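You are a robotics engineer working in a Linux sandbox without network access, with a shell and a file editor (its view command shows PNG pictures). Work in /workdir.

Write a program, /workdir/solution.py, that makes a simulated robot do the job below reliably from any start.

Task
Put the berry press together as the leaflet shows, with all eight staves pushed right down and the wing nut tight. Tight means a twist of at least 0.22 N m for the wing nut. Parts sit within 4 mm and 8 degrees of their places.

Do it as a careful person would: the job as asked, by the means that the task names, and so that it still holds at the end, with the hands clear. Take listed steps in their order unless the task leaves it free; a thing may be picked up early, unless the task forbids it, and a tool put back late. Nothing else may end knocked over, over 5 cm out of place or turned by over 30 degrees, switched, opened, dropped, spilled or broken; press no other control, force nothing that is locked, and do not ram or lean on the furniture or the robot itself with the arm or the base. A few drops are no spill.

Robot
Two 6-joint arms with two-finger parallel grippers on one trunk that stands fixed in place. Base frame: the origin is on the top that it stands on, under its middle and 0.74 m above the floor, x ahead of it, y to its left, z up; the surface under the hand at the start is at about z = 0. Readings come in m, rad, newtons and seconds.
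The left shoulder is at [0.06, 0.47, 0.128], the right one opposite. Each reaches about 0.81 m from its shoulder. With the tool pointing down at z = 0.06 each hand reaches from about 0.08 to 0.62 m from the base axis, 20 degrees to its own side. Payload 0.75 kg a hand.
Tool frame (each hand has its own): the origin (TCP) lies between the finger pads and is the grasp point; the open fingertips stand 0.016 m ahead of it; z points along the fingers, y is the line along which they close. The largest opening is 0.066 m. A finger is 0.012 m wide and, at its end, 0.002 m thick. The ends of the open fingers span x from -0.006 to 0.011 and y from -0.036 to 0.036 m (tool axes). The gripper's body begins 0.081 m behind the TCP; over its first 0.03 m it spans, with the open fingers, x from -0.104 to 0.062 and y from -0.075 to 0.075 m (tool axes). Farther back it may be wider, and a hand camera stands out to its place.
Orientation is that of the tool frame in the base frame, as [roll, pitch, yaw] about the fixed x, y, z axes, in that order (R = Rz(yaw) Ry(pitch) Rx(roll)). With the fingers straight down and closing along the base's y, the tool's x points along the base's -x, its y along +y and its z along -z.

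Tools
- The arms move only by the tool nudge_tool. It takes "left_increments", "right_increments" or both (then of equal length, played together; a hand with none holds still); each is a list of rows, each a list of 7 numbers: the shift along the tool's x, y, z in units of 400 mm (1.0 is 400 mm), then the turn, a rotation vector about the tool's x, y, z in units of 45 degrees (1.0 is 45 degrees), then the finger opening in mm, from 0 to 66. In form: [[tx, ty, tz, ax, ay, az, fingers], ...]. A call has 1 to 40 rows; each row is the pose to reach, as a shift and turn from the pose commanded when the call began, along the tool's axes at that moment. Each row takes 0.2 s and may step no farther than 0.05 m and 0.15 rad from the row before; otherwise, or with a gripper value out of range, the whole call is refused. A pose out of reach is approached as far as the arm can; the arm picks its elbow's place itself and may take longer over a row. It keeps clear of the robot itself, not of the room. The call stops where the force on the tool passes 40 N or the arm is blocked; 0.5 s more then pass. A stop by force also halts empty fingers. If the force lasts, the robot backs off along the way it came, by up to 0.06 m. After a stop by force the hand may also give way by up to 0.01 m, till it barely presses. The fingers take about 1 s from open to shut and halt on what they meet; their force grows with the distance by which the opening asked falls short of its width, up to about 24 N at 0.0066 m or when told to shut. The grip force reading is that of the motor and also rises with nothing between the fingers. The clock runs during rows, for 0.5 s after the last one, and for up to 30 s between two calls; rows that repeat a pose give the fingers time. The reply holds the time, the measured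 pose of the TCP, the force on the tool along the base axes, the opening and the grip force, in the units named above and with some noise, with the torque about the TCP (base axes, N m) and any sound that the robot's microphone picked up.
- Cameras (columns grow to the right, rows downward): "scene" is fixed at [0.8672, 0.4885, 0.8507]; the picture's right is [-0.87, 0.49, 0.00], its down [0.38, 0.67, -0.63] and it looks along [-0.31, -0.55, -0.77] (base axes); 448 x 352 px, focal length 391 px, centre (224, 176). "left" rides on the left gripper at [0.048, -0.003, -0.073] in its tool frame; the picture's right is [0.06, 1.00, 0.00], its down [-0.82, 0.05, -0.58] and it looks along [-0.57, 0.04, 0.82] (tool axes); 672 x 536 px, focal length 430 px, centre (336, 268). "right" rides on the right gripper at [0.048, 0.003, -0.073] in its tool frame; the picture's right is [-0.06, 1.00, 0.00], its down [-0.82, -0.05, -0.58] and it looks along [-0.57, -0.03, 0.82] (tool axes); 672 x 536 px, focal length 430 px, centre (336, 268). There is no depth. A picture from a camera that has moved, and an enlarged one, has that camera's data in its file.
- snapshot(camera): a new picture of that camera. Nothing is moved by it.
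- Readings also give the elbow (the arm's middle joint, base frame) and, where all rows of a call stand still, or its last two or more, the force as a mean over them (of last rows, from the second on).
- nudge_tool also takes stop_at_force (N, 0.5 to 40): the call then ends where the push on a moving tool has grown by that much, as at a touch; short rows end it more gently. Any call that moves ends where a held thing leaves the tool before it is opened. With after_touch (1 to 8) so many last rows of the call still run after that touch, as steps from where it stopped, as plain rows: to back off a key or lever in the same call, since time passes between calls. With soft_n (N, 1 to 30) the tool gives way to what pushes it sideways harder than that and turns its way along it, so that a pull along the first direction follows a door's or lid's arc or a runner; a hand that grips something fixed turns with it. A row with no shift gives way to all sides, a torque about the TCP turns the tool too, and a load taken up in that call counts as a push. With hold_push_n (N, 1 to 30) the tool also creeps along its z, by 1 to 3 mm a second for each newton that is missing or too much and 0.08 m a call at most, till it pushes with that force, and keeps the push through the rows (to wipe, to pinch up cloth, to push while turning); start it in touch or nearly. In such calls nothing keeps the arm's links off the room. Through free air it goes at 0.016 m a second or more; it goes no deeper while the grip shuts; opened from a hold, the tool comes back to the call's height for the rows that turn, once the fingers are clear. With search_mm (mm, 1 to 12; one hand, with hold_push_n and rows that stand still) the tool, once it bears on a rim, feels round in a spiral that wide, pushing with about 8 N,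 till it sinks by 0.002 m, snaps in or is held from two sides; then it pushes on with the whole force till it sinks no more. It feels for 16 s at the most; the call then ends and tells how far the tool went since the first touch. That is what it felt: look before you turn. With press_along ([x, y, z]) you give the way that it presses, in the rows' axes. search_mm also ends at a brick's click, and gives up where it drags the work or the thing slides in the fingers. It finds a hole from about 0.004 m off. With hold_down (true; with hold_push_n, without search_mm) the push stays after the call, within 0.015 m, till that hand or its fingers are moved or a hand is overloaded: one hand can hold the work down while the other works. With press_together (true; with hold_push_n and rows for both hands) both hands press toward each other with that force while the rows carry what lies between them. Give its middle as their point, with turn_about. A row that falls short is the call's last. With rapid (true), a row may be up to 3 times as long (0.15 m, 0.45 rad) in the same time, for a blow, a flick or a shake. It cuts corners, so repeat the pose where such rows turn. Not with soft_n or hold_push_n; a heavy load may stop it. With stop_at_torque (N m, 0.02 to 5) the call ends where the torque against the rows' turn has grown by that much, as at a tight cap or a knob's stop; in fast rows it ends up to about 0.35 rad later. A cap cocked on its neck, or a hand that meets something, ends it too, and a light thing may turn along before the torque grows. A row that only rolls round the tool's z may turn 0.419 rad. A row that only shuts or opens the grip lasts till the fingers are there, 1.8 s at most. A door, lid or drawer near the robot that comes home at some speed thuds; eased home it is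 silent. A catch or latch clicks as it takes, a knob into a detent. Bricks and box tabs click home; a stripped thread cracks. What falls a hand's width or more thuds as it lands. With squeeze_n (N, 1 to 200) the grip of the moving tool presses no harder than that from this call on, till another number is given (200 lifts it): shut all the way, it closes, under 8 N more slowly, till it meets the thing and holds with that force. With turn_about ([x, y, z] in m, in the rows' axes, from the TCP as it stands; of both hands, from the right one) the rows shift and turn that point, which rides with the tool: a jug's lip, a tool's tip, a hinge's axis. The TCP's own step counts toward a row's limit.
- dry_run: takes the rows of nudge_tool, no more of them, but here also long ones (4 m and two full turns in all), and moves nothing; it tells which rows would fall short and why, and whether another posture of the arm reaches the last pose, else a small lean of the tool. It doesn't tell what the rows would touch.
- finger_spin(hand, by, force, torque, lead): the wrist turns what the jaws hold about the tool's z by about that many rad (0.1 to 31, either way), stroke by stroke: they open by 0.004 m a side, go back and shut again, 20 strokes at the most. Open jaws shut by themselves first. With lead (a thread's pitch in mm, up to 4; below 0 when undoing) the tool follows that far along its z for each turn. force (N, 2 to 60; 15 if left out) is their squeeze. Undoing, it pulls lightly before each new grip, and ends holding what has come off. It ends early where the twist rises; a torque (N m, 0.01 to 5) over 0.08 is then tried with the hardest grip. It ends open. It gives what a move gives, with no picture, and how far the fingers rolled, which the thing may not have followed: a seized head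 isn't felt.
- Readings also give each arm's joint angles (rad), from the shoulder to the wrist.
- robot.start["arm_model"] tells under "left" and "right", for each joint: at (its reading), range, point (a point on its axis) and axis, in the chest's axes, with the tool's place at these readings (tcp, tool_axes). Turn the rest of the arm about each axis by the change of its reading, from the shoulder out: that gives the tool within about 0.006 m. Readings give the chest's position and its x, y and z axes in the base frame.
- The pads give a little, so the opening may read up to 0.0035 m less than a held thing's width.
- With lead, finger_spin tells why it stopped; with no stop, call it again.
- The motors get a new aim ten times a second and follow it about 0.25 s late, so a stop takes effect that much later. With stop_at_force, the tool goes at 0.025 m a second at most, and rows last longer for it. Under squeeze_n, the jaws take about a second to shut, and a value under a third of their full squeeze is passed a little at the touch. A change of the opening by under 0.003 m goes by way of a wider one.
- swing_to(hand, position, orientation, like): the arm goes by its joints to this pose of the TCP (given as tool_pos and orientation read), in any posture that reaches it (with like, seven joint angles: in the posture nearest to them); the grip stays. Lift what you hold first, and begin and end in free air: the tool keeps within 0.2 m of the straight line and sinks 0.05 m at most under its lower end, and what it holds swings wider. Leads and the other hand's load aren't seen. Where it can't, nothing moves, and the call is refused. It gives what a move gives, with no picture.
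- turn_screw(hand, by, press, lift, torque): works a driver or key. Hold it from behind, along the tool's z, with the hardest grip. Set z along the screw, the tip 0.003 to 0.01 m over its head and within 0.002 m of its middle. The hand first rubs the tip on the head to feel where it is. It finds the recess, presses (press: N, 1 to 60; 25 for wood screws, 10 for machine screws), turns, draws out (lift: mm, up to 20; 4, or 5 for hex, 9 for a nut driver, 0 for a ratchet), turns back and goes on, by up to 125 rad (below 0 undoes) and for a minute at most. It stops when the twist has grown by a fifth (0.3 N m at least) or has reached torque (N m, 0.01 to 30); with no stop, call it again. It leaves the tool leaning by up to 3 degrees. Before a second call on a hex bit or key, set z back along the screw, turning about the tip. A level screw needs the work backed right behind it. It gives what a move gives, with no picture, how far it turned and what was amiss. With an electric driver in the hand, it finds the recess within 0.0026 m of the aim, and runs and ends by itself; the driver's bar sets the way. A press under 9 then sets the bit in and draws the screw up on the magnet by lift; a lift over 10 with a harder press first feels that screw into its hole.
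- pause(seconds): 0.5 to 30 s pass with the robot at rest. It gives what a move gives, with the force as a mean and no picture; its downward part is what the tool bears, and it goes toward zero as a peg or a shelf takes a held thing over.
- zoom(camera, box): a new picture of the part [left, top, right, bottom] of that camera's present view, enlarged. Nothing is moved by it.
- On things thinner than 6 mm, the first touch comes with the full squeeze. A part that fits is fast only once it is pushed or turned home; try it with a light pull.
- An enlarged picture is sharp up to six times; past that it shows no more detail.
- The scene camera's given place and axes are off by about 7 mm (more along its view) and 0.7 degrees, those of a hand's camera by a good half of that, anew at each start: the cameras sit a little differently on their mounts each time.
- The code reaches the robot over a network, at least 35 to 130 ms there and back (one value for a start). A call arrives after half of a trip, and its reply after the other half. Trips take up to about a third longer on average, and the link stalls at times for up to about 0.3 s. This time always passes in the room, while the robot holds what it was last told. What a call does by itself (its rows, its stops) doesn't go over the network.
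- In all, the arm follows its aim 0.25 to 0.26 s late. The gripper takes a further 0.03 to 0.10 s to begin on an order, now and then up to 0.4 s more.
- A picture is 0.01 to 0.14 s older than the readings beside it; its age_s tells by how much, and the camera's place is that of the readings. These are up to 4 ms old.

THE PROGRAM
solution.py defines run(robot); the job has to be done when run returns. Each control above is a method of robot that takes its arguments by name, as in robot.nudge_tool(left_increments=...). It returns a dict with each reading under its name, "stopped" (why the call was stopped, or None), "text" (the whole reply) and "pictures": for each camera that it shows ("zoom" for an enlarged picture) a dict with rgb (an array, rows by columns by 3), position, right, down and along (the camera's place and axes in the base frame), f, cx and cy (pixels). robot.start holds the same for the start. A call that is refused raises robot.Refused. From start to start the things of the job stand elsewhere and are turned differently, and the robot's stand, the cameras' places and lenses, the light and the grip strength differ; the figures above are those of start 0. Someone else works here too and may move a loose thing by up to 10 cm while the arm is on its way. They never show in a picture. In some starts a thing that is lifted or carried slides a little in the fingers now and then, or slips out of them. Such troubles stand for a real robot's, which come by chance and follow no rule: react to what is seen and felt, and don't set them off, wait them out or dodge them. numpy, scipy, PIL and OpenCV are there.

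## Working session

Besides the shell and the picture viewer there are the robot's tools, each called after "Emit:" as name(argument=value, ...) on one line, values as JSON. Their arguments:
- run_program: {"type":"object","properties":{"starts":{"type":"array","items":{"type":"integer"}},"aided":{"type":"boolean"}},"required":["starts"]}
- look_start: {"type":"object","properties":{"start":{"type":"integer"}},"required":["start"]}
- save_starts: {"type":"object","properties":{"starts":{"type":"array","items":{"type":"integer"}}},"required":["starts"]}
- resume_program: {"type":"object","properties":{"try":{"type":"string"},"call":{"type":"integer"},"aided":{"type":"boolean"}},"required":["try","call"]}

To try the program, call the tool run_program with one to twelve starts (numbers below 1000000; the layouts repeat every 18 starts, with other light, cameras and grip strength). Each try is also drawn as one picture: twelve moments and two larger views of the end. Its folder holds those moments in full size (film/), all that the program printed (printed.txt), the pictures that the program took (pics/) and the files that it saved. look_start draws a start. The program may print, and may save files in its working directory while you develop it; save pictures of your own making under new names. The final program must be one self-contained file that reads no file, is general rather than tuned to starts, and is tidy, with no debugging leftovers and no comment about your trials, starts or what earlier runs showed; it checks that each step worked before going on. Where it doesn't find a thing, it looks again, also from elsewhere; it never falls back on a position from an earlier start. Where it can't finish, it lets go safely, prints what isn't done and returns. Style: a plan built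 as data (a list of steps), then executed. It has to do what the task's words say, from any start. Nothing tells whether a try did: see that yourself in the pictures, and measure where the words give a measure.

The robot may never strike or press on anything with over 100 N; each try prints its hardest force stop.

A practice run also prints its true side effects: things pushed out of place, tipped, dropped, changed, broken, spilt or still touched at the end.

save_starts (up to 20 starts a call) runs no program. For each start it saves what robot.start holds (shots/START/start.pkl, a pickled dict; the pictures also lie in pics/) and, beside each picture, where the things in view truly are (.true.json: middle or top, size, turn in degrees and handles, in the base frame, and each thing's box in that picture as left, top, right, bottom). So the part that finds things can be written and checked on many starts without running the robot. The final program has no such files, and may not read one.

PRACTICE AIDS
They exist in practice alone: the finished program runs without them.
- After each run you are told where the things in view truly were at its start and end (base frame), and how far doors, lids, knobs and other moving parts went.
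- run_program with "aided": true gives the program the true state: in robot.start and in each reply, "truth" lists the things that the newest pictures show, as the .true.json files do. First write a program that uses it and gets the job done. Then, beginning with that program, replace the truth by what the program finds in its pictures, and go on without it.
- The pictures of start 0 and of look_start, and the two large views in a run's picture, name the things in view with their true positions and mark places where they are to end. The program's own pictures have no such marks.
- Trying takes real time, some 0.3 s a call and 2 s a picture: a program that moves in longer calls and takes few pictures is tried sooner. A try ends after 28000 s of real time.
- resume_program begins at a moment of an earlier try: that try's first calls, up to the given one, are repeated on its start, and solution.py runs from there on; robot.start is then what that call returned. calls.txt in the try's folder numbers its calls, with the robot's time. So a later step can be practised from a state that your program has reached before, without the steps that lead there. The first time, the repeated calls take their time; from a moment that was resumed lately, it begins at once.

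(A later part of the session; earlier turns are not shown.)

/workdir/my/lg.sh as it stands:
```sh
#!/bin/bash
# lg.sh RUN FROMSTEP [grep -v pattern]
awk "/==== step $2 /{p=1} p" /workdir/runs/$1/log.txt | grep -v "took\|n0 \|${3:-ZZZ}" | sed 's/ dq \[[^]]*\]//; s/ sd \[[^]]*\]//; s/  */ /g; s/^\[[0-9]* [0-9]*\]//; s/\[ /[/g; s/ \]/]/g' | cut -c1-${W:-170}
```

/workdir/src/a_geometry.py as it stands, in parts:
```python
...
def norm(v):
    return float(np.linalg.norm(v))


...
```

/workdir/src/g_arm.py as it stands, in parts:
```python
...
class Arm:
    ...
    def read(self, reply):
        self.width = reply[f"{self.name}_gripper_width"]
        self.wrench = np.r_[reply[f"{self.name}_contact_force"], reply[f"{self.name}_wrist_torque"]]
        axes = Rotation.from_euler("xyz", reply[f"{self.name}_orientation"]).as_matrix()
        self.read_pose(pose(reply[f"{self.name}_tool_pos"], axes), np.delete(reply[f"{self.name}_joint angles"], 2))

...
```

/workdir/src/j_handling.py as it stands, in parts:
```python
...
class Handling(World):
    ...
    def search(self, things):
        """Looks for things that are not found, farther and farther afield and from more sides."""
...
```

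Emit:
run_program(starts=[60,37,38,44,49,54,64,66])

```text
start 60: the program ran to its end; ended at 1204 s after 484 calls; force stops 0; side effects: none; picture: runs/024_start60/film.png
truly, at the start (base frame, m): press pan middle [0.52, -0.047, 0.1], turned -92.0 degrees; stave cage middle [0.476, -0.253, 0.044], turned -18.0 degrees; oak stave middle [0.525, 0.105, 0.02], turned 161.0 degrees; oak stave middle [0.525, 0.167, 0.02], turned 161.0 degrees; oak stave middle [0.525, 0.229, 0.02], turned 161.0 degrees; oak stave middle [0.525, 0.291, 0.02], turned 161.0 degrees; oak stave middle [0.405, 0.105, 0.02], turned 161.0 degrees; oak stave middle [0.405, 0.167, 0.02], turned 161.0 degrees; oak stave middle [0.405, 0.229, 0.02], turned 161.0 degrees; oak stave middle [0.405, 0.291, 0.02], turned 161.0 degrees; drain tube middle [0.611, -0.397, 0.039], turned -86.0 degrees; pressing plate middle [0.465, -0.494, 0.024], turned -29.0 degrees; pressing block middle [0.625, -0.28, 0.022], turned 31.0 degrees; pressing block middle [0.664, -0.035, 0.022], turned -116.0 degrees; thrust collar middle [0.356, -0.018, 0.019], turned -75.0 degrees; wing nut middle [0.62, 0.195, 0.028], turned 90.0 degrees
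truly, at the end (base frame, m): press pan middle [0.429, -0.375, 0.1], turned -98.0 degrees; stave cage middle [0.44, -0.376, 0.074], turned -98.0 degrees; oak stave middle [0.48, -0.346, 0.084], turned -144.0 degrees; oak stave middle [0.49, -0.383, 0.084], turned 172.0 degrees; oak stave middle [0.47, -0.416, 0.084], turned -54.0 degrees; oak stave middle [0.399, -0.406, 0.084], turned -143.0 degrees; oak stave middle [0.433, -0.426, 0.084], turned -98.0 degrees; oak stave middle [0.391, -0.368, 0.084], turned 172.0 degrees; oak stave middle [0.41, -0.335, 0.084], turned -54.0 degrees; oak stave middle [0.448, -0.326, 0.084], turned -99.0 degrees; drain tube middle [0.441, -0.376, 0.069], turned -79.0 degrees; pressing plate middle [0.44, -0.377, 0.111], turned 37.0 degrees; pressing block middle [0.44, -0.376, 0.136], turned -99.0 degrees; pressing block middle [0.44, -0.376, 0.152], turned 171.0 degrees; thrust collar middle [0.44, -0.376, 0.165], turned -113.0 degrees; wing nut middle [0.441, -0.377, 0.184], turned 155.0 degrees
calls 484 sim 1204 s real 2445 s cpu 348 s

start 37: the program ran to its end; ended at 1251 s after 503 calls; force stops 0; side effects: none; picture: runs/024_start37/film.png
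truly, at the start (base frame, m): press pan middle [0.496, 0.0, 0.1], turned 90.0 degrees; stave cage middle [0.457, -0.168, 0.044], turned 168.0 degrees; oak stave middle [0.525, 0.155, 0.02], turned 1.0 degrees; oak stave middle [0.525, 0.217, 0.02], turned 1.0 degrees; oak stave middle [0.525, 0.279, 0.02], turned 1.0 degrees; oak stave middle [0.525, 0.341, 0.02], turned 1.0 degrees; oak stave middle [0.405, 0.155, 0.02], turned 1.0 degrees; oak stave middle [0.405, 0.217, 0.02], turned 1.0 degrees; oak stave middle [0.405, 0.279, 0.02], turned 1.0 degrees; oak stave middle [0.405, 0.341, 0.02], turned 1.0 degrees; drain tube middle [0.335, -0.385, 0.025], turned -49.0 degrees; pressing plate middle [0.563, -0.425, 0.027], turned 90.0 degrees; pressing block middle [0.407, -0.419, 0.02], turned 117.0 degrees; pressing block middle [0.708, -0.156, 0.015], turned -94.0 degrees; thrust collar middle [0.672, -0.047, 0.019], turned 148.0 degrees; wing nut middle [0.62, 0.245, 0.028], turned 90.0 degrees
truly, at the end (base frame, m): press pan middle [0.468, -0.213, 0.1], turned 120.0 degrees; stave cage middle [0.459, -0.218, 0.074], turned 121.0 degrees; oak stave middle [0.472, -0.169, 0.084], turned -104.0 degrees; oak stave middle [0.502, -0.192, 0.084], turned -149.0 degrees; oak stave middle [0.508, -0.23, 0.084], turned 166.0 degrees; oak stave middle [0.484, -0.261, 0.084], turned 121.0 degrees; oak stave middle [0.447, -0.267, 0.084], turned -104.0 degrees; oak stave middle [0.416, -0.244, 0.084], turned -149.0 degrees; oak stave middle [0.409, -0.206, 0.084], turned 166.0 degrees; oak stave middle [0.432, -0.175, 0.084], turned 121.0 degrees; pressing plate middle [0.459, -0.218, 0.111], turned -176.0 degrees; pressing block middle [0.458, -0.219, 0.136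], turned 120.0 degrees; pressing block middle [0.458, -0.217, 0.152], turned 30.0 degrees; thrust collar middle [0.458, -0.218, 0.165], turned 45.0 degrees; wing nut middle [0.458, -0.219, 0.184], turned 166.0 degrees
calls 503 sim 1251 s real 2386 s cpu 295 s

start 38: the program ran to its end; ended at 1302 s after 514 calls; force stops 0; side effects: none; picture: runs/024_start38/film.png
truly, at the start (base frame, m): press pan middle [0.495, 0.057, 0.1], turned 92.0 degrees; stave cage middle [0.485, -0.154, 0.044], turned -87.0 degrees; oak stave middle [0.519, 0.213, 0.02], turned 5.0 degrees; oak stave middle [0.517, 0.275, 0.02], turned 5.0 degrees; oak stave middle [0.515, 0.337, 0.02], turned 5.0 degrees; oak stave middle [0.514, 0.399, 0.02], turned 5.0 degrees; oak stave middle [0.399, 0.21, 0.02], turned 5.0 degrees; oak stave middle [0.397, 0.272, 0.02], turned 5.0 degrees; oak stave middle [0.396, 0.334, 0.02], turned 5.0 degrees; oak stave middle [0.394, 0.396, 0.02], turned 5.0 degrees; drain tube middle [0.373, -0.291, 0.039], turned -140.0 degrees; pressing plate middle [0.559, -0.38, 0.025], turned 163.0 degrees; pressing block middle [0.422, -0.364, 0.019], turned 44.0 degrees; pressing block middle [0.657, -0.008, 0.022], turned -152.0 degrees; thrust collar middle [0.516, 0.473, 0.016], turned -20.0 degrees; wing nut middle [0.611, 0.306, 0.028], turned 92.0 degrees
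truly, at the end (base frame, m): press pan middle [0.467, -0.22, 0.1], turned 92.0 degrees; stave cage middle [0.455, -0.22, 0.074], turned -87.0 degrees; oak stave middle [0.489, -0.182, 0.084], turned -132.0 degrees; oak stave middle [0.506, -0.217, 0.084], turned 3.0 degrees; oak stave middle [0.493, -0.253, 0.084], turned 137.0 degrees; oak stave middle [0.458, -0.269, 0.084], turned 93.0 degrees; oak stave middle [0.422, -0.256, 0.084], turned -132.0 degrees; oak stave middle [0.405, -0.221, 0.084], turned -177.0 degrees; oak stave middle [0.418, -0.185, 0.084], turned 138.0 degrees; oak stave middle [0.453, -0.169, 0.084], turned 92.0 degrees; pressing plate middle [0.455, -0.22, 0.111], turned -180.0 degrees; pressing block middle [0.455, -0.22, 0.136], turned 92.0 degrees; pressing block middle [0.456, -0.22, 0.152], turned 2.0 degrees; thrust collar middle [0.455, -0.219, 0.165], turned 164.0 degrees; wing nut middle [0.456, -0.22, 0.184], turned 169.0 degrees
fit stave 3: the stave is not where it was
calls 514 sim 1302 s real 2444 s cpu 299 s

start 44: the program ran to its end; ended at 1378 s after 580 calls; force stops 0; side effects: none; picture: runs/024_start44/film.png
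truly, at the start (base frame, m): press pan middle [0.475, 0.075, 0.1], turned -73.0 degrees; stave cage middle [0.439, -0.154, 0.044], turned 90.0 degrees; oak stave middle [0.52, 0.206, 0.02], turned -7.0 degrees; oak stave middle [0.52, 0.268, 0.02], turned -7.0 degrees; oak stave middle [0.52, 0.33, 0.02], turned -7.0 degrees; oak stave middle [0.521, 0.392, 0.02], turned -7.0 degrees; oak stave middle [0.4, 0.206, 0.02], turned -7.0 degrees; oak stave middle [0.4, 0.268, 0.02], turned -7.0 degrees; oak stave middle [0.4, 0.33, 0.02], turned -7.0 degrees; oak stave middle [0.401, 0.392, 0.02], turned -7.0 degrees; drain tube middle [0.473, -0.379, 0.025], turned 1.0 degrees; pressing plate middle [0.37, -0.354, 0.031], turned 17.0 degrees; pressing block middle [0.584, -0.343, 0.022], turned 154.0 degrees; pressing block middle [0.651, -0.036, 0.022], turned -166.0 degrees; thrust collar middle [0.598, 0.448, 0.019], turned -70.0 degrees; wing nut middle [0.615, 0.296, 0.028], turned 90.0 degrees
truly, at the end (base frame, m): press pan middle [0.43, -0.22, 0.1], turned -68.0 degrees; stave cage middle [0.441, -0.215, 0.074], turned 112.0 degrees; oak stave middle [0.488, -0.195, 0.084], turned -158.0 degrees; oak stave middle [0.46, -0.262, 0.084], turned 113.0 degrees; oak stave middle [0.461, -0.168, 0.084], turned -113.0 degrees; oak stave middle [0.395, -0.235, 0.084], turned -158.0 degrees; oak stave middle [0.422, -0.262, 0.084], turned -113.0 degrees; oak stave middle [0.488, -0.235, 0.084], turned 158.0 degrees; oak stave middle [0.422, -0.168, 0.084], turned 112.0 degrees; pressing plate middle [0.441, -0.215, 0.111], turned 27.0 degrees; pressing block middle [0.441, -0.214, 0.136], turned 114.0 degrees; pressing block middle [0.44, -0.215, 0.152],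 turned -157.0 degrees; thrust collar middle [0.44, -0.215, 0.165], turned -154.0 degrees; wing nut middle [0.441, -0.216, 0.184], turned 168.0 degrees
fit stave 2: the right arm cannot reach [0.33 0.05 0.15]
fit stave 2: the stave cannot be handed over as it is held
fit stave 3: the stave slipped out of the fingers
fit stave 4: the fingers missed the stave, shutting to 0 mm
calls 580 sim 1378 s real 2610 s cpu 328 s

start 49: the program ran to its end; ended at 1097 s after 443 calls; force stops 0; side effects: press collar is still touched; picture: runs/024_start49/film.png
truly, at the start (base frame, m): press pan middle [0.591, 0.042, 0.1], turned 82.0 degrees; stave cage middle [0.357, -0.301, 0.038], turned -95.0 degrees; oak stave middle [0.566, 0.186, 0.02], turned -176.0 degrees; oak stave middle [0.566, 0.248, 0.02], turned -176.0 degrees; oak stave middle [0.566, 0.31, 0.02], turned -176.0 degrees; oak stave middle [0.565, 0.372, 0.02], turned -176.0 degrees; oak stave middle [0.446, 0.185, 0.02], turned -176.0 degrees; oak stave middle [0.446, 0.247, 0.02], turned -176.0 degrees; oak stave middle [0.446, 0.309, 0.02], turned -176.0 degrees; oak stave middle [0.445, 0.371, 0.02], turned -176.0 degrees; drain tube middle [0.67, -0.217, 0.039], turned 164.0 degrees; pressing plate middle [0.542, -0.401, 0.026], turned -7.0 degrees; pressing block middle [0.65, -0.333, 0.022], turned -105.0 degrees; pressing block middle [0.455, -0.105, 0.022], turned -41.0 degrees; thrust collar middle [0.716, 0.254, 0.019], turned 69.0 degrees; wing nut middle [0.661, 0.276, 0.028], turned 90.0 degrees
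truly, at the end (base frame, m): press pan middle [0.488, -0.263, 0.1], turned 86.0 degrees; stave cage middle [0.476, -0.261, 0.074], turned -92.0 degrees; oak stave middle [0.512, -0.227, 0.084], turned -137.0 degrees; oak stave middle [0.526, -0.263, 0.084], turned 178.0 degrees; oak stave middle [0.511, -0.299, 0.084], turned -47.0 degrees; oak stave middle [0.474, -0.312, 0.084], turned -92.0 degrees; oak stave middle [0.439, -0.296, 0.084], turned -137.0 degrees; oak stave middle [0.426, -0.259, 0.084], turned 178.0 degrees; oak stave middle [0.478, -0.211, 0.084], turned -92.0 degrees; pressing plate middle [0.476, -0.261, 0.111], turned 8.0 degrees; pressing block middle [0.477, -0.262, 0.152], turned 177.0 degrees; pressing block middle [0.475, -0.262, 0.136], turned -94.0 degrees; thrust collar middle [0.714, 0.253, 0.068], turned 67.0 degrees; wing nut middle [0.661, 0.276, 0.028], turned 90.0 degrees; berry press board middle [0.562, 0.031, 0.007], turned 90.0 degrees
fit the pressing plate: the pressing plate is not where it was
fit the thrust collar: the left arm finds no free way
fit the thrust collar: the left arm finds no free way
fit the thrust collar: the left arm finds no free way
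fit the thrust collar: the left arm finds no free way
fit the thrust collar: the left arm finds no free way
fit the thrust collar: the left arm finds no free way
fit the thrust collar: the left arm finds no free way
fit the thrust collar: the left arm finds no free way
GAVE UP at fit the thrust collar
take the hands away: the left arm finds no free way
take the hands away: the left arm finds no free way
calls 443 sim 1097 s real 2239 s cpu 399 s

start 54: the program ran to its end; ended at 802 s after 380 calls; force stops 0; side effects: press tube is still touched; picture: runs/024_start54/film.png
truly, at the start (base frame, m): press pan middle [0.55, -0.017, 0.1], turned 92.0 degrees; stave cage middle [0.339, -0.378, 0.042], turned -24.0 degrees; oak stave middle [0.525, 0.105, 0.02], turned -160.0 degrees; oak stave middle [0.525, 0.167, 0.02], turned -160.0 degrees; oak stave middle [0.525, 0.229, 0.02], turned -160.0 degrees; oak stave middle [0.525, 0.291, 0.02], turned -160.0 degrees; oak stave middle [0.405, 0.105, 0.02], turned -160.0 degrees; oak stave middle [0.405, 0.167, 0.02], turned -160.0 degrees; oak stave middle [0.405, 0.229, 0.02], turned -160.0 degrees; oak stave middle [0.405, 0.291, 0.02], turned -160.0 degrees; drain tube middle [0.318, -0.238, 0.013], turned 88.0 degrees; pressing plate middle [0.546, -0.485, 0.026], turned -39.0 degrees; pressing block middle [0.626, -0.312, 0.022], turned 121.0 degrees; pressing block middle [0.396, -0.002, 0.022], turned -174.0 degrees; thrust collar middle [0.694, 0.097, 0.014], turned -91.0 degrees; wing nut middle [0.646, 0.195, 0.028], turned -179.0 degrees
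truly, at the end (base frame, m): press pan middle [0.493, -0.257, 0.1], turned 93.0 degrees; stave cage middle [0.481, -0.257, 0.074], turned -87.0 degrees; oak stave middle [0.516, -0.219, 0.084], turned -132.0 degrees; oak stave middle [0.531, -0.254, 0.084], turned -177.0 degrees; oak stave middle [0.519, -0.291, 0.084], turned 138.0 degrees; oak stave middle [0.447, -0.295, 0.084], turned -132.0 degrees; oak stave middle [0.484, -0.307, 0.084], turned 93.0 degrees; oak stave middle [0.431, -0.26, 0.084], turned -177.0 degrees; oak stave middle [0.443, -0.223, 0.084], turned 138.0 degrees; oak stave middle [0.478, -0.206, 0.084], turned 93.0 degrees; drain tube middle [0.325, -0.18, 0.064], turned 91.0 degrees; pressing plate middle [0.546, -0.485, 0.026], turned -39.0 degrees; pressing block middle [0.626, -0.312, 0.022], turned 121.0 degrees; pressing block middle [0.396, -0.002, 0.022], turned -174.0 degrees; thrust collar middle [0.694, 0.097, 0.014], turned -91.0 degrees; wing nut middle [0.646, 0.195, 0.028], turned -179.0 degrees
fit the drain tube: there is no place to put the drain tube down
fit the drain tube: there is no place to put the drain tube down
fit the drain tube: there is no place to put the drain tube down
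fit the drain tube: there is no place to put the drain tube down
fit the drain tube: there is no place to put the drain tube down
fit the drain tube: there is no place to put the drain tube down
fit the drain tube: there is no place to put the drain tube down
fit the drain tube: there is no place to put the drain tube down
GAVE UP at fit the drain tube
take the hands away: there is no place to put the drain tube down
take the hands away: there is no place to put the drain tube down
calls 380 sim 802 s real 1761 s cpu 263 s

start 64: the program ran to its end; ended at 1558 s after 745 calls; force stops 0; side effects: none; picture: runs/024_start64/film.png
truly, at the start (base frame, m): press pan middle [0.388, -0.071, 0.1], turned 6.0 degrees; stave cage middle [0.375, -0.245, 0.044], turned 4.0 degrees; oak stave middle [0.473, 0.107, 0.02], turned 5.0 degrees; oak stave middle [0.471, 0.169, 0.02], turned 5.0 degrees; oak stave middle [0.47, 0.231, 0.02], turned 5.0 degrees; oak stave middle [0.469, 0.293, 0.02], turned 5.0 degrees; oak stave middle [0.353, 0.105, 0.02], turned 5.0 degrees; oak stave middle [0.351, 0.167, 0.02], turned 5.0 degrees; oak stave middle [0.35, 0.229, 0.02], turned 5.0 degrees; oak stave middle [0.349, 0.291, 0.02], turned 5.0 degrees; drain tube middle [0.323, -0.368, 0.039], turned -164.0 degrees; pressing plate middle [0.571, -0.422, 0.031], turned -175.0 degrees; pressing block middle [0.352, -0.476, 0.018], turned 135.0 degrees; pressing block middle [0.587, -0.215, 0.022], turned -43.0 degrees; thrust collar middle [0.604, -0.125, 0.019], turned 24.0 degrees; wing nut middle [0.566, 0.199, 0.028], turned 91.0 degrees
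truly, at the end (base frame, m): press pan middle [0.383, -0.234, 0.1], turned 12.0 degrees; stave cage middle [0.38, -0.223, 0.074], turned 11.0 degrees; oak stave middle [0.351, -0.264, 0.084], turned -124.0 degrees; oak stave middle [0.331, -0.232, 0.084], turned -169.0 degrees; oak stave middle [0.338, -0.194, 0.084], turned -34.0 degrees; oak stave middle [0.422, -0.25, 0.084], turned -34.0 degrees; oak stave middle [0.37, -0.173, 0.084], turned -79.0 degrees; oak stave middle [0.408, -0.18, 0.084], turned -124.0 degrees; oak stave middle [0.429, -0.213, 0.084], turned -169.0 degrees; oak stave middle [0.39, -0.272, 0.084], turned -79.0 degrees; drain tube middle [0.38, -0.224, 0.069], turned -155.0 degrees; pressing plate middle [0.38, -0.223, 0.111], turned -150.0 degrees; pressing block middle [0.379, -0.222, 0.136], turned -169.0 degrees; pressing block middle [0.38, -0.222, 0.152], turned -79.0 degrees; thrust collar middle [0.38, -0.222, 0.165], turned 33.0 degrees; wing nut middle [0.38, -0.223, 0.184], turned 174.0 degrees
bring the pan within reach: the fingers missed the cage, shutting to 0 mm
fit stave 1: the stave slipped out of the fingers
fit stave 1: the left fingers met something on their way in
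fit stave 1: the left fingers met something on their way in
fit stave 1: the left fingers met something on their way in
fit stave 2: the left fingers met something on their way in
fit stave 2: the left fingers met something on their way in
fit stave 2: the left fingers met something on their way in
fit stave 2: the left fingers met something on their way in
fit stave 2: the left fingers met something on their way in
fit stave 2: the left fingers met something on their way in
fit stave 3: the stave slipped out of the fingers
calls 745 sim 1558 s real 2872 s cpu 402 s

start 66: the program ran to its end; ended at 1029 s after 551 calls; force stops 0; side effects: none; picture: runs/024_start66/film.png
truly, at the start (base frame, m): press pan middle [0.474, -0.033, 0.1], turned -20.0 degrees; stave cage middle [0.455, -0.251, 0.044], turned 91.0 degrees; oak stave middle [0.529, 0.11, 0.02], turned 1.0 degrees; oak stave middle [0.528, 0.172, 0.02], turned 1.0 degrees; oak stave middle [0.526, 0.234, 0.02], turned 1.0 degrees; oak stave middle [0.525, 0.296, 0.02], turned 1.0 degrees; oak stave middle [0.409, 0.108, 0.02], turned 1.0 degrees; oak stave middle [0.408, 0.17, 0.02], turned 1.0 degrees; oak stave middle [0.407, 0.232, 0.02], turned 1.0 degrees; oak stave middle [0.405, 0.294, 0.02], turned 1.0 degrees; drain tube middle [0.522, -0.447, 0.039], turned 54.0 degrees; pressing plate middle [0.415, -0.49, 0.025], turned -23.0 degrees; pressing block middle [0.569, -0.267, 0.022], turned -119.0 degrees; pressing block middle [0.683, -0.291, 0.022], turned -148.0 degrees; thrust collar middle [0.639, -0.147, 0.019], turned 150.0 degrees; wing nut middle [0.622, 0.202, 0.028], turned 91.0 degrees
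truly, at the end (base frame, m): press pan middle [0.487, -0.251, 0.1], turned -1.0 degrees; stave cage middle [0.565, -0.542, 0.03], turned 180.0 degrees; oak stave middle [0.53, 0.111, 0.02], turned 39.0 degrees; oak stave middle [0.529, 0.173, 0.02], turned 39.0 degrees; oak stave middle [0.528, 0.235, 0.02], turned 39.0 degrees; oak stave middle [0.527, 0.297, 0.02], turned 39.0 degrees; oak stave middle [0.41, 0.109, 0.02], turned 39.0 degrees; oak stave middle [0.409, 0.171, 0.02], turned 39.0 degrees; oak stave middle [0.408, 0.233, 0.02], turned 39.0 degrees; oak stave middle [0.407, 0.295, 0.02], turned 39.0 degrees; drain tube middle [0.524, -0.446, 0.039], turned 54.0 degrees; pressing plate middle [0.417, -0.491, 0.024], turned -25.0 degrees; pressing block middle [0.566, -0.342, 0.022], turned -119.0 degrees; pressing block middle [0.686, -0.289, 0.022], turned -148.0 degrees; thrust collar middle [0.641, -0.146, 0.019], turned 151.0 degrees; wing nut middle [0.624, 0.203, 0.028], turned 91.0 degrees
fit the cage: the cage does not go in
fit the cage: the cage does not go in
fit the cage: the cage does not go in
fit the cage: the cage does not go in
fit the cage: the cage does not go in
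fit the cage: the cage does not go in
fit the cage: the cage does not go in
fit the cage: the cage does not go in
GAVE UP at fit the cage
calls 551 sim 1029 s real 2405 s cpu 182 s
```

```bash
cd /workdir; W=120 my/lg.sh 024_start66 1 'search' | head -110
```

```text
 ==== step 1 bring the pan within reach
 relay cage right
 pick right cage 
 r 17 rows at [425. -217. 137.] err [0.3 -0.8 0.6] 0.1° w35.9
 see#42 r>block 0.74 n55 [-0.2 0.3 0.1] [-0. -0. 0.]
 see#43 r>pan 0.69 n260 [0. 0.2 0.6] [0. -0. -0.1]
 see#44 r>cage 0.80 n366 [0.1 -0.3 -0.3] [-0.1 -0.3 0.1]
 r 9 rows at [423. -216. 82.] err [0.1 -0.3 0.4] 0.3° w35.9
 shut_on right cage 
 r 5 rows at [422. -216. 117.] err [-1.3 -0. -9.5] 1.2° w18.3
 put_down right 
 r 28 rows at [601. -490. 91.] err [-0.7 1.7 -4.9] 0.6° w18.3
 see#45 r>cage 0.70 n244 [0.3 0. 0.4] [-0.2 -0.2 -0.]
 see#46 r>cage 0.71 n244 [0.3 0. 0.4] [-0.2 -0.2 -0.]
 r 4 rows at [602. -490. 80.] err [0.1 1.8 1.9] 0.3° w18.3
 let_go right 
 r 6 rows at [603. -492. 136.] err [0.5 0.6 2.8] 0.4° w32.7
 see#48 r>cage 0.81 n383 [0.8 1.9 1.6] [-0.4 -0.2 -0.4]
 relay pressing block right
 pick right pressing block 
 r 14 rows at [576. -270. 92.] err [1.4 -2.5 4.2] 0.6° w47.7
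 see#49 r>block 0.76 n136 [-0.1 -1.1 -0.5] [0.1 -0.5 -0.1]
 see#50 r>collar 0.89 n163 [-0.6 -0.1 -0.1] [-0.2 0.1 0.]
 see#51 r>block 0.88 n157 [-0.4 -0.1 -0.2] [0.6 -0.4 -0.2]
 r 9 rows at [573. -269. 35.] err [0.5 -0.4 2.1] 0.2° w47.7
 r 5 rows at [574. -268. 34.] err [1.3 0.1 1.1] 0.5° w48.3
 shut_on right pressing block 
 r 5 rows at [571. -269. 69.] err [-1.4 -0.7 -8.9] 1.0° w29.1
 put_down right 
 r 11 rows at [566. -345. 62.] err [-0.6 -0.2 -0.6] 0.2° w29.1
 see#53 r>block 0.88 n223 [0.1 0.1 0.9] [-0. 0.4 0.1]
 see#54 r>block 0.88 n223 [0.1 0.1 0.9] [-0. 0.4 0.1]
 r 6 rows at [566. -344. 34.] err [-0.2 1. 2.] 0.2° w29.1
 let_go right 
 r 6 rows at [564. -342. 80.] err [-1.9 2.8 -7.2] 0.9° w43.9
 see#55 r>block 0.00 n14 [1.1 -0.7 -0.1] [-0.1 -0.1 0.1]
 see#56 r>collar 0.91 n142 [-0.2 0.3 0.2] [-0.1 0.1 -0.]
 see#57 r>block 0.85 n170 [0.3 0.3 0.2] [0.7 -0.5 -0.2]
 tow right 
 r 30 rows at [458. -42. 172.] err [-1.5 -0.3 -0.9] 0.6° w43.9
 see#58 r>stave 0.83 n230 [1.3 -0.5 0.4] [0.2 -0.1 -0.1]
 see#59 r>stave 0.75 n152 [-0.2 -0.3 -0.1] [0.1 0.1 0.]
 see#60 r>pan 0.63 n377 [0.4 -0.3 1.4] [0.1 -0.1 0.2]
 r 9 rows at [482. -23. 125.] err [0.1 0.6 -0.2] 0.5° w43.9
 r 29 rows at [445. -202. 125.] err [-14.7 26.6 -0.2] 3.3° w11.5
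 r 5 rows at [444. -206. 125.] err [-27.6 44.2 -0.1] 5.8° w11.1
 r 4 rows at [470. -242. 125.] err [-13.9 26.2 -0.1] 3.4° w11.1
 r 3 rows at [470. -242. 125.] err [-5.5 15.6 -0.1] 1.6° w11.1
 r 7 rows at [445. -265. 181.] err [1.1 -0. -4.] 0.6° w45.1
 r 16 rows at [310. -501. 280.] err [-0.3 -0.7 1.9] 0.3° w45.1
 see#61 s>pan 0.73 n611 [0.1 0.1 0.1] [-0. -0. 0.]
 ==== step 2 fit the cage
 is_seated cage
 pick right cage 
 r 17 rows at [604. -489. 127.] err [0.8 -0. 5.] 0.4° w36.2
 see#62 r>cage 0.79 n378 [-0.2 -0.1 0.9] [-0.2 -0.1 -0.1]
 r 9 rows at [603. -489. 62.] err [-0.3 -0.1 -5.1] 0.5° w36.2
 r 5 rows at [600. -488. 58.] err [-3. 0.2 -9.8] 1.0° w36.2
 shut_on right cage 
 r 5 rows at [602. -488. 103.] err [-1.1 0.5 -9.3] 1.0° w16.4
 r 29 rows at [431. -274. 249.] err [1.8 0.8 -5.9] 1.0° w16.4
 r 9 rows at [429. -273. 134.] err [-0.7 1.6 2.] 0.4° w16.4
 line_up cage 
 see#63 r>cage 0.71 n196 [-0. 0. 1.1] [-0.4 0. -0.2]
 see#64 r>cage 0.72 n195 [-0.1 0. 1.] [-0.4 -0.1 -0.2]
 see#65 r>pan 0.61 n167 [-0.4 0.7 -1.2] [-0.3 0.1 0.1]
 see#66 r>pan 0.62 n166 [-0.4 0.7 -1.1] [-0.3 0.1 -0.5]
 see#67 r>pan 0.61 n167 [-0.4 0.7 -1.2] [-0.3 0.1 0.1]
 r 10 rows at [429. -273. 117.] err [-0.9 0.9 -0.2] 0.2° w16.4
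 r 10 rows at [429. -275. 118.] err [-0.5 -1. 0.8] 0.2° w16.4
 r 7 rows at [432. -274. 111.] err [2.3 -0.4 10.1] 1.3° w16.4
 r 9 rows at [434. -273. 111.] err [2. 2.4 10.] 1.2° w16.4
 r 9 rows at [433. -274. 111.] err [0.4 2.6 10.1] 1.3° w16.4
 r 9 rows at [434. -274. 111.] err [-0.2 3.6 10.2] 1.8° w16.4
 r 9 rows at [434. -274. 111.] err [-1.4 4.7 10.3] 2.2° w16.4
 r 2 rows at [433. -272. 110.] err [3.7 1.9 9.4] 1.8° w16.4
 PUSH cage 0 False rise 11.2
 r 4 rows at [430. -274. 124.] err [0.4 0.1 -1.8] 0.6° w16.4
 line_up cage 
 see#68 r>cage 0.53 n206 [-0. -0.1 -0.2] [-0.3 0. -0.1]
 see#69 r>cage 0.67 n208 [-0.3 -0.2 -0.6] [-0.6 0.5 -0.1]
 see#70 r>pan 0.61 n130 [-0.1 1.5 0.] [-0.1 -0. 0.]
 see#71 r>pan 0.68 n130 [-0. 1.7 1.] [-0.1 -0.1 -0.]
 see#72 r>pan 0.68 n130 [-0. -0.2 0.8] [-0.1 -0. 0.]
 r 10 rows at [430. -271. 117.] err [0.2 1.1 -0.5] 0.4° w16.4
 r 10 rows at [429. -273. 117.] err [-0.2 -0.5 -0.1] 0.2° w16.4
 r 7 rows at [433. -272. 110.] err [3.2 0.2 8.] 1.3° w16.4
 r 9 rows at [434. -272. 110.] err [2.2 2. 7.9] 1.5° w16.4
 r 9 rows at [433. -273. 110.] err [0.5 2.2 8.4] 0.9° w16.4
 r 9 rows at [434. -273. 110.] err [-0.3 3.1 8.4] 1.5° w16.4
 r 9 rows at [435. -272. 110.] err [-0.4 4.7 8.1] 1.7° w16.4
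 r 2 rows at [434. -271. 110.] err [4.4 1.3 8.] 1.6° w16.4
 PUSH cage 1 False rise 10.4
 r 4 rows at [428. -272. 124.] err [-1. 0.4 -1.6] 0.3° w16.4
 line_up cage 
 see#73 r>cage 0.53 n206 [0.2 -0.2 0.2] [-0.2 -0.1 -0.1]
 see#74 r>cage 0.71 n202 [-0.4 -0.2 -0.8] [-0.7 0.8 0.]
 see#75 r>pan 0.64 n129 [0.5 0.2 0.1] [-0. 0. 0.1]
 see#76 r>pan 0.64 n128 [0.5 0.2 0.3] [-0. 0. 0.1]
 see#77 r>pan 0.64 n129 [0.5 0.2 0.1] [-0. 0. 0.1]
 r 10 rows at [430. -274. 117.] err [0.3 -1.6 -0.4] 0.2° w16.4
 r 10 rows at [430. -270. 117.] err [-0.2 2. -0.3] 0.2° w16.3
 r 6 rows at [431. -269. 113.] err [1.2 2.9 10.2] 1.3° w16.3
 r 9 rows at [433. -272. 109.] err [1.4 2.1 6.8] 1.3° w16.3
 r 9 rows at [432. -274. 110.] err [-1. 1.6 7.2] 1.2° w16.3
 r 9 rows at [433. -275. 110.] err [-1.7 1.7 7.3] 1.7° w16.3
 r 9 rows at [433. -273. 109.] err [-2.2 3.8 6.9] 1.8° w16.3
 r 2 rows at [433. -272. 109.] err [3.3 0. 7.] 1.1° w16.3
 PUSH cage 2 False rise 9.4
 r 3 rows at [428. -273. 124.] err [-1.8 -1.1 -2.2] 0.5° w16.3
```

View /workdir/runs/024_start66/film.png

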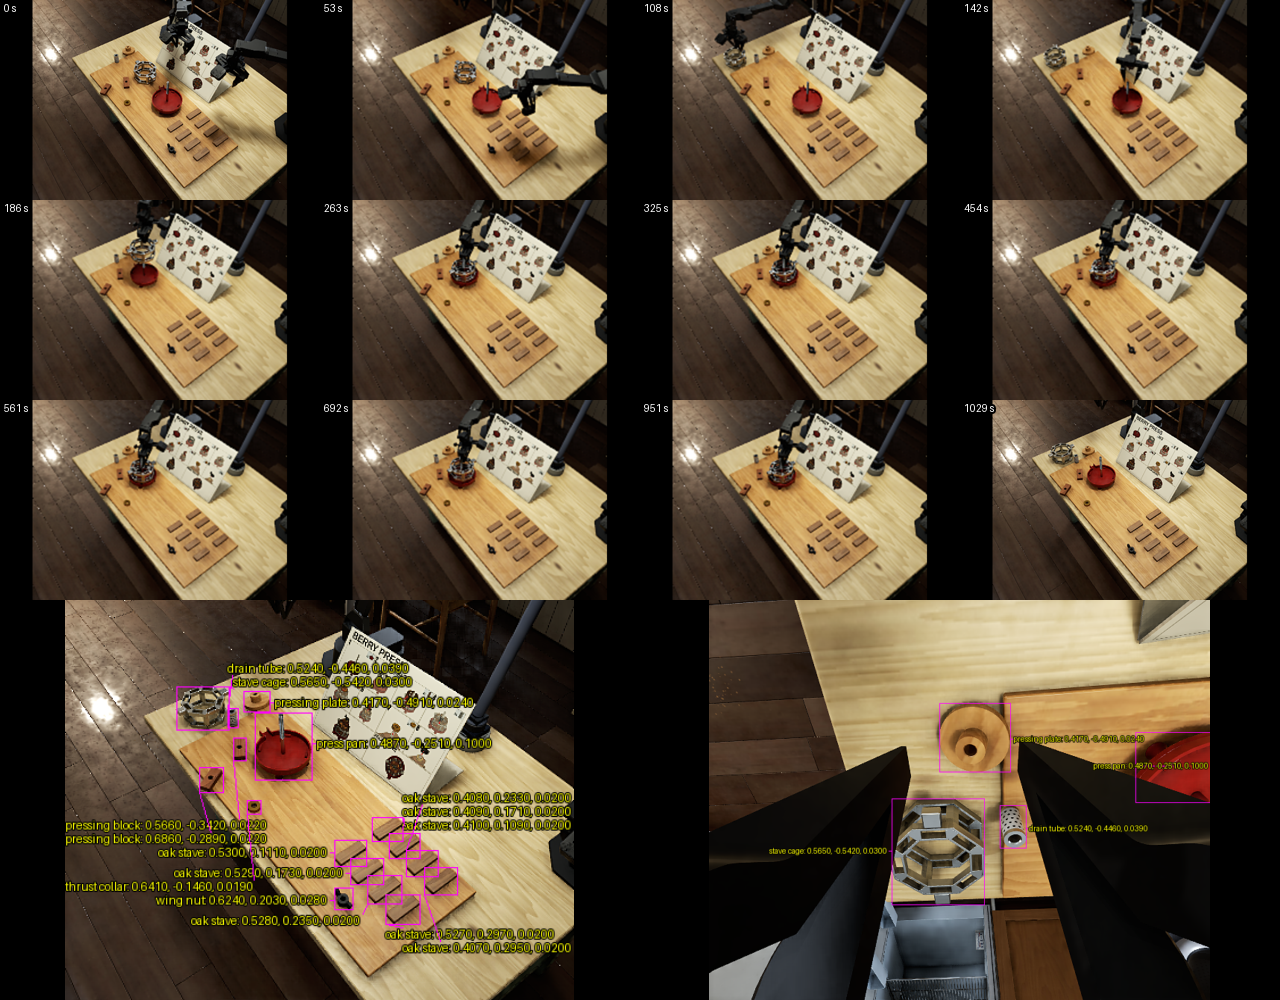

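```bash
cd /workdir; grep -A9 "==== step 2" runs/024_start66/log.txt | cut -c1-170; tail -2 runs/024_start66/log.txt | cut -c1-300; python3 - <<'E'
import re,glob,numpy as np
# errors right before shut_on
rows=[]
for d in sorted(glob.glob('/workdir/runs/02[14]*')):
    L=open(d+'/log.txt').read().split('\n')
    for i,l in enumerate(L):
        if 'shut_on' in l:
            ms=[re.search(r'(\w) (\d+) rows at \[(.*?)\] err \[(.*?)\]',x) for x in L[i-2:i]]
            if ms[1]:
                e=np.array(ms[1][4].split(),float); p=np.array(ms[1][3].split(),float)
                e0=np.array(ms[0][4].split(),float) if ms[0] and int(ms[1][2])==5 else None
                rows.append((d[-7:],l.split('shut_on')[1].strip(),p,e,e0))
E=np.array([r[3] for r in rows]); print(len(rows),E.mean(0),E.std(0))
two=[r for r in rows if r[4] is not None]; print(len(two),'second tries: before',np.mean([np.linalg.norm(r[4]) for r in two]),'after',np.mean([np.linalg.norm(r[3]) for r in two]))
for r in rows:
    if np.linalg.norm(r[3])>3.2: print(*r)
E
```

```text
[59 166] ==== step 2 fit the cage
[59 166] is_seated cage
[59 166] search 
[59 166] search 
[59 166] pick right cage 
[60 172]   r 17 rows at [ 604. -489.  127.] err [ 0.8 -0.   5. ] 0.4° dq [  1.  -2. -13.  -3.   8.  -1.] w36.2
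[61 172]   see#62 r>cage 0.79 n378 [-0.2 -0.1  0.9] [-0.2 -0.1 -0.1] sd [2.2 2.2 1.2]
[62 175]   r 9 rows at [ 603. -489.   62.] err [-0.3 -0.1 -5.1] 0.5° dq [-0.  9.  0.  0. -1.  4.] w36.2
[63 177]   r 5 rows at [ 600. -488.   58.] err [-3.   0.2 -9.8] 1.0° dq [ 1.  9. 16. -1. -8.  5.] w36.2
[63 177] shut_on right cage 
[551 1029] right offsets [-1.34 -0.38  0.31  2.91  0.26 -1.89] [ 1.23 -2.22  2.63] [ 0.13 -0.11] mount [-0.88 -1.68  7.14] trim [-1.05 -3.61 -2.6  -4.31  3.2   4.84 -1.28 -4.53  0.42 -1.04  1.28  0.12]
[551 1029] PRINT calls 551 sim 1029 s real 2405 s cpu 182 s
453 [-0.098234   -0.24039735  0.53951435] [0.78927494 1.00082828 1.15000978]
158 second tries: before 2.736341580230334 after 2.2207632972395976
start25 right pressing block [ 636. -238.   37.] [0.3 2.2 3.2] [-0.4  2.1  3.3]
start25 right wing nut [ 455. -247.  200.] [-1.   0.9  3.7] [-1.1  0.5  2.9]
start29 left stave [555. 216.  34.] [-0.4 -3.7  2. ] [-0.3 -3.6  1.9]
start42 left stave [499. 107.  33.] [-1.7 -3.1  1.5] [-1.6 -3.3  2.9]
start44 right stave [367.  98. 145.] [-0.2 -0.6 -3.2] [ 2.5 -0.7  0.4]
start49 right stave [484.  56. 151.] [-1.1 -3.  -2.2] [ 0.1 -1.1 -2.6]
start60 right stave [449. -20. 154.] [ 2.  -1.3  2.8] [ 1.5 -0.5 -1.2]
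start60 left stave [498. 104.  34.] [-2.  -3.   2.1] [-1.2 -3.1  3.2]
start64 right wing nut [ 384. -218.  198.] [-2.   1.9 -2.1] [-0.1  3.2  1.3]
start64 right wing nut [ 382. -221.  195.] [-2.   1.4 -4.9] [-0.5  2.8 -0.3]
start66 right cage [ 600. -488.   58.] [-3.   0.2 -9.8] [-0.3 -0.1 -5.1]
```

```bash
cd /workdir; for r in runs/024*; do grep -B3 "PUSH \(drain\|cage 0 True\)" $r/log.txt | grep -v "took\|see" | sed 's/ dq \[[^]]*\]//; s/  */ /g; s/^\[[0-9]* [0-9]*\]//; s/\[ /[/g; s/ \]/]/g' | cut -c1-100 | grep -B1 PUSH | grep -v "^--" | paste - -; done; sed -n '/^def finger_shape/,/^def upper/p' src/c_parts.py
```

```text
 r 3 rows at [451. -268. 113.] err [0.3 0.6 7.2] 0.9° w17.9	 PUSH cage 0 True rise 1.7
 r 2 rows at [460. -219. 110.] err [0.8 0.1 6.3] 0.7° w24.3	 PUSH drain tube 0 True rise 18.4
 r 2 rows at [430. -259. 112.] err [1.6 1. 9.6] 1.5° w18.2	 PUSH cage 0 True rise 4.1
 r 2 rows at [457. -218. 112.] err [1. 0.6 7.9] 1.2° w24.8	 PUSH drain tube 0 True rise 20.2
 r 2 rows at [400. -189. 114.] err [0.5 1.7 8.] 1.3° w18.1	 PUSH cage 0 True rise 2.9
 r 2 rows at [442. -210. 114.] err [1.3 0. 10.5] 1.0° w24.6	 PUSH drain tube 0 True rise 22.2
 r 2 rows at [515. -296. 113.] err [1.2 0.6 10.9] 2.2° w18.1	 PUSH cage 0 True rise 2.9
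 r 2 rows at [481. -261. 111.] err [-0.9 -0.2 8.3] 0.9° w24.7	 PUSH drain tube 0 True rise 19.1
 r 3 rows at [448. -296. 113.] err [0.8 0.7 8.2] 0.5° w17.9	 PUSH cage 0 True rise 2.5
 r 3 rows at [483. -347. 112.] err [0.3 0.9 7.9] 0.4° w18.0	 PUSH cage 0 True rise 2.0
 r 2 rows at [442. -378. 110.] err [-0.3 1.4 9.3] 1.3° w24.9	 PUSH drain tube 0 True rise 19.6
 r 2 rows at [343. -192. 111.] err [-0.5 -0.2 9.4] 1.6° w17.8	 PUSH cage 0 True rise 2.2
 r 2 rows at [387. -220. 110.] err [-0.7 -1. 7.6] 0.6° w24.8	 PUSH drain tube 0 True rise 17.7
def finger_shape(side):
    """A finger at zero opening, in the tool's frame; side is the sign of its y."""
    def corner(back, front, outer):
        x = PAD_MIDDLE + (5.8 * MM + 0.205 * back if front else -5.8 * MM - 0.345 * back)
        return np.array([x, side * (min(1.2 * MM + 0.4 * back, 27 * MM) if outer else 0.087 * back), FINGER_TIP - back])

    s = Shape(1 * MM)
    for a, b in (((0, 1, 1), (40 * MM, 1, 1)), ((0, 0, 0), (40 * MM, 0, 0)), ((0, 1, 0), (0, 0, 0))):
        s.edge(corner(*a), corner(*b), EX, EX)
    s.hull([corner(back, front, outer) for back in (0, 65 * MM) for front in (0, 1) for outer in (0, 1)])
    s.solid(rectangle(-31, 30, side * 5, side * 28) * MM, -80 * MM, -49 * MM)
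    return s.done()


def palm_shape():
    """The rail, the two cameras and the wrist, each somewhat larger than it is."""
    s = Shape(10 * MM)
    for outline, low, high in (((-36, 36, -78, 78), -116, -80), ((-108, -36, -27, 27), -145, -78),
                               ((36, 62, -17, 17), -111, -70), ((-45, 45, -40, 40), -225, -116)):
        s.solid(rectangle(*outline) * MM, low * MM, high * MM)
    return s.done()


def upper_arm_shape():
```

```bash
cd /workdir; W=120 my/lg.sh 024_start54 11 'search' | head -34; W=120 my/lg.sh 024_start49 15 'search' | head -24; cut -c1-700 my/mc1.txt | grep -v "OK$"; wc -l my/mc1.txt
```

```text
 ==== step 11 fit the drain tube
 is_seated drain tube
 relay drain tube right
 l 20 rows at [309. 499. 279.] err [-1.4 -1.4 0.8] 0.6° w45.7
 pick right drain tube 
 r 22 rows at [328. -238. 80.] err [0.7 0.1 2.3] 0.2° w44.0
 see#235 r>tube 0.79 n200 [-0.9 -1.9 -0.1] [-0. -0.2 0.1]
 r 9 rows at [326. -239. 22.] err [-0.2 0.7 -0.6] 0.4° w44.0
 shut_on right drain tube 
 r 5 rows at [324. -241. 67.] err [-2.8 -0.9 -1.] 0.5° w24.4
 put_down right 
 r 10 rows at [333. -183. 50.] err [-1.4 0.7 0.2] 0.2° w24.4
 see#236 r>tube 0.67 n212 [-0.9 -0.4 -0.1] [0.1 -0.5 0.4]
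 see#237 r>tube 0.67 n212 [-0.9 -0.4 -0.1] [0.1 -0.5 0.4]
 r 4 rows at [334. -184. 34.] err [-1.5 -0.4 -0.6] 0.3° w24.4
 let_go right 
 r 6 rows at [333. -186. 90.] err [-3. -1.9 0.2] 0.4° w40.2
 see#238 r>tube 0.81 n199 [0.8 0.7 -0.2] [0.1 -0.3 0.6]
 relay drain tube right
 pick right drain tube 
 r 13 rows at [341. -172. 66.] err [1.3 -1.4 0.3] 0.6° w34.2
 see#239 r>tube 0.70 n175 [-0.7 -0. 0.9] [0. -0.2 0.1]
 r 9 rows at [308. -180. 25.] err [2.9 1.8 0.9] 0.6° w34.2
 r 5 rows at [303. -181. 25.] err [-1.5 0.5 1.2] 0.3° w34.2
 shut_on right drain tube 
 r 5 rows at [301. -183. 69.] err [-3.9 -1.2 -0.2] 0.5° w25.2
 PRINT fit the drain tube: there is no place to put the drain tube down
 recover
 see#240 s>plate 0.77 n229 [0.2 -0. 0.2] [-0.1 -0. -0.]
 see#241 s>block 0.92 n193 [-1.6 -1.6 -2.1] [-0.3 -0.1 0.]
 see#242 s>block 0.90 n202 [-0.7 -2.1 -1.8] [-0.4 0.1 0.]
 see#243 s>collar 0.89 n139 [0.5 -0. 0.1] [-0.6 0.4 0.2]
 see#244 s>nut 0.84 n219 [-0. -0.4 -0.3] [0.2 -0.5 0.3]
 is_seated drain tube
 ==== step 15 fit the thrust collar
 is_seated thrust collar
 relay thrust collar right
 r 31 rows at [309. -499. 283.] err [-1.5 1.1 4.4] 0.9° w37.1
 pick left thrust collar 
 l 20 rows at [688. 267. 74.] err [-0.5 0.5 -5.6] 0.7° w51.9
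 see#312 l>collar 0.85 n181 [2.2 -0.9 1.5] [0.4 -0.1 0.8]
 l 9 rows at [719. 257. 36.] err [-0.7 -1. 1.4] 0.2° w51.9
 l 5 rows at [720. 256. 36.] err [0.2 -1.5 1.5] 0.4° w51.9
 shut_on left thrust collar 
 l 5 rows at [718. 257. 66.] err [-2.2 -0.6 -13.4] 1.0° w32.5
 put_down left 
 PRINT fit the thrust collar: the left arm finds no free way
 recover
 see#313 s>nut 0.66 n74 [-0.2 0.5 -0.6] [-0.1 0.2 0.2]
 is_seated thrust collar
 put_down left 
 PRINT fit the thrust collar: the left arm finds no free way
 recover
 see#314 s>nut 0.72 n82 [-0.2 0.6 -0.7] [-0.3 0.5 0.2]
 is_seated thrust collar
 put_down left 
 PRINT fit the thrust collar: the left arm finds no free way
 recover
13 1 196s R:cage(t8 s0) <MOVE cage [ 0.31 -0.38] up1> [the cage is not where it was] R:block(t0 s0) ->0.32,-0.19 R:cage(t0 s0) R:tube(t30 s30) ->0.44,-0.45 R:tube(t0 s0) R:plate(t7 s8) R:block(t0 s0) R:block(t15 s15) L:collar(t38 s38) ->0.23,-0.19 [the left arm finds no free way] ->0.23,-0.19 [the left arm finds no free way] ->0.23,-0.19 [the left arm finds no free way] FAIL fit the thrust collar: the left arm finds no free way ['fit_part', 'fetch', 'empty_hands', 'set_aside', 'pd', 'put_down', 'travel']
24 my/mc1.txt
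```

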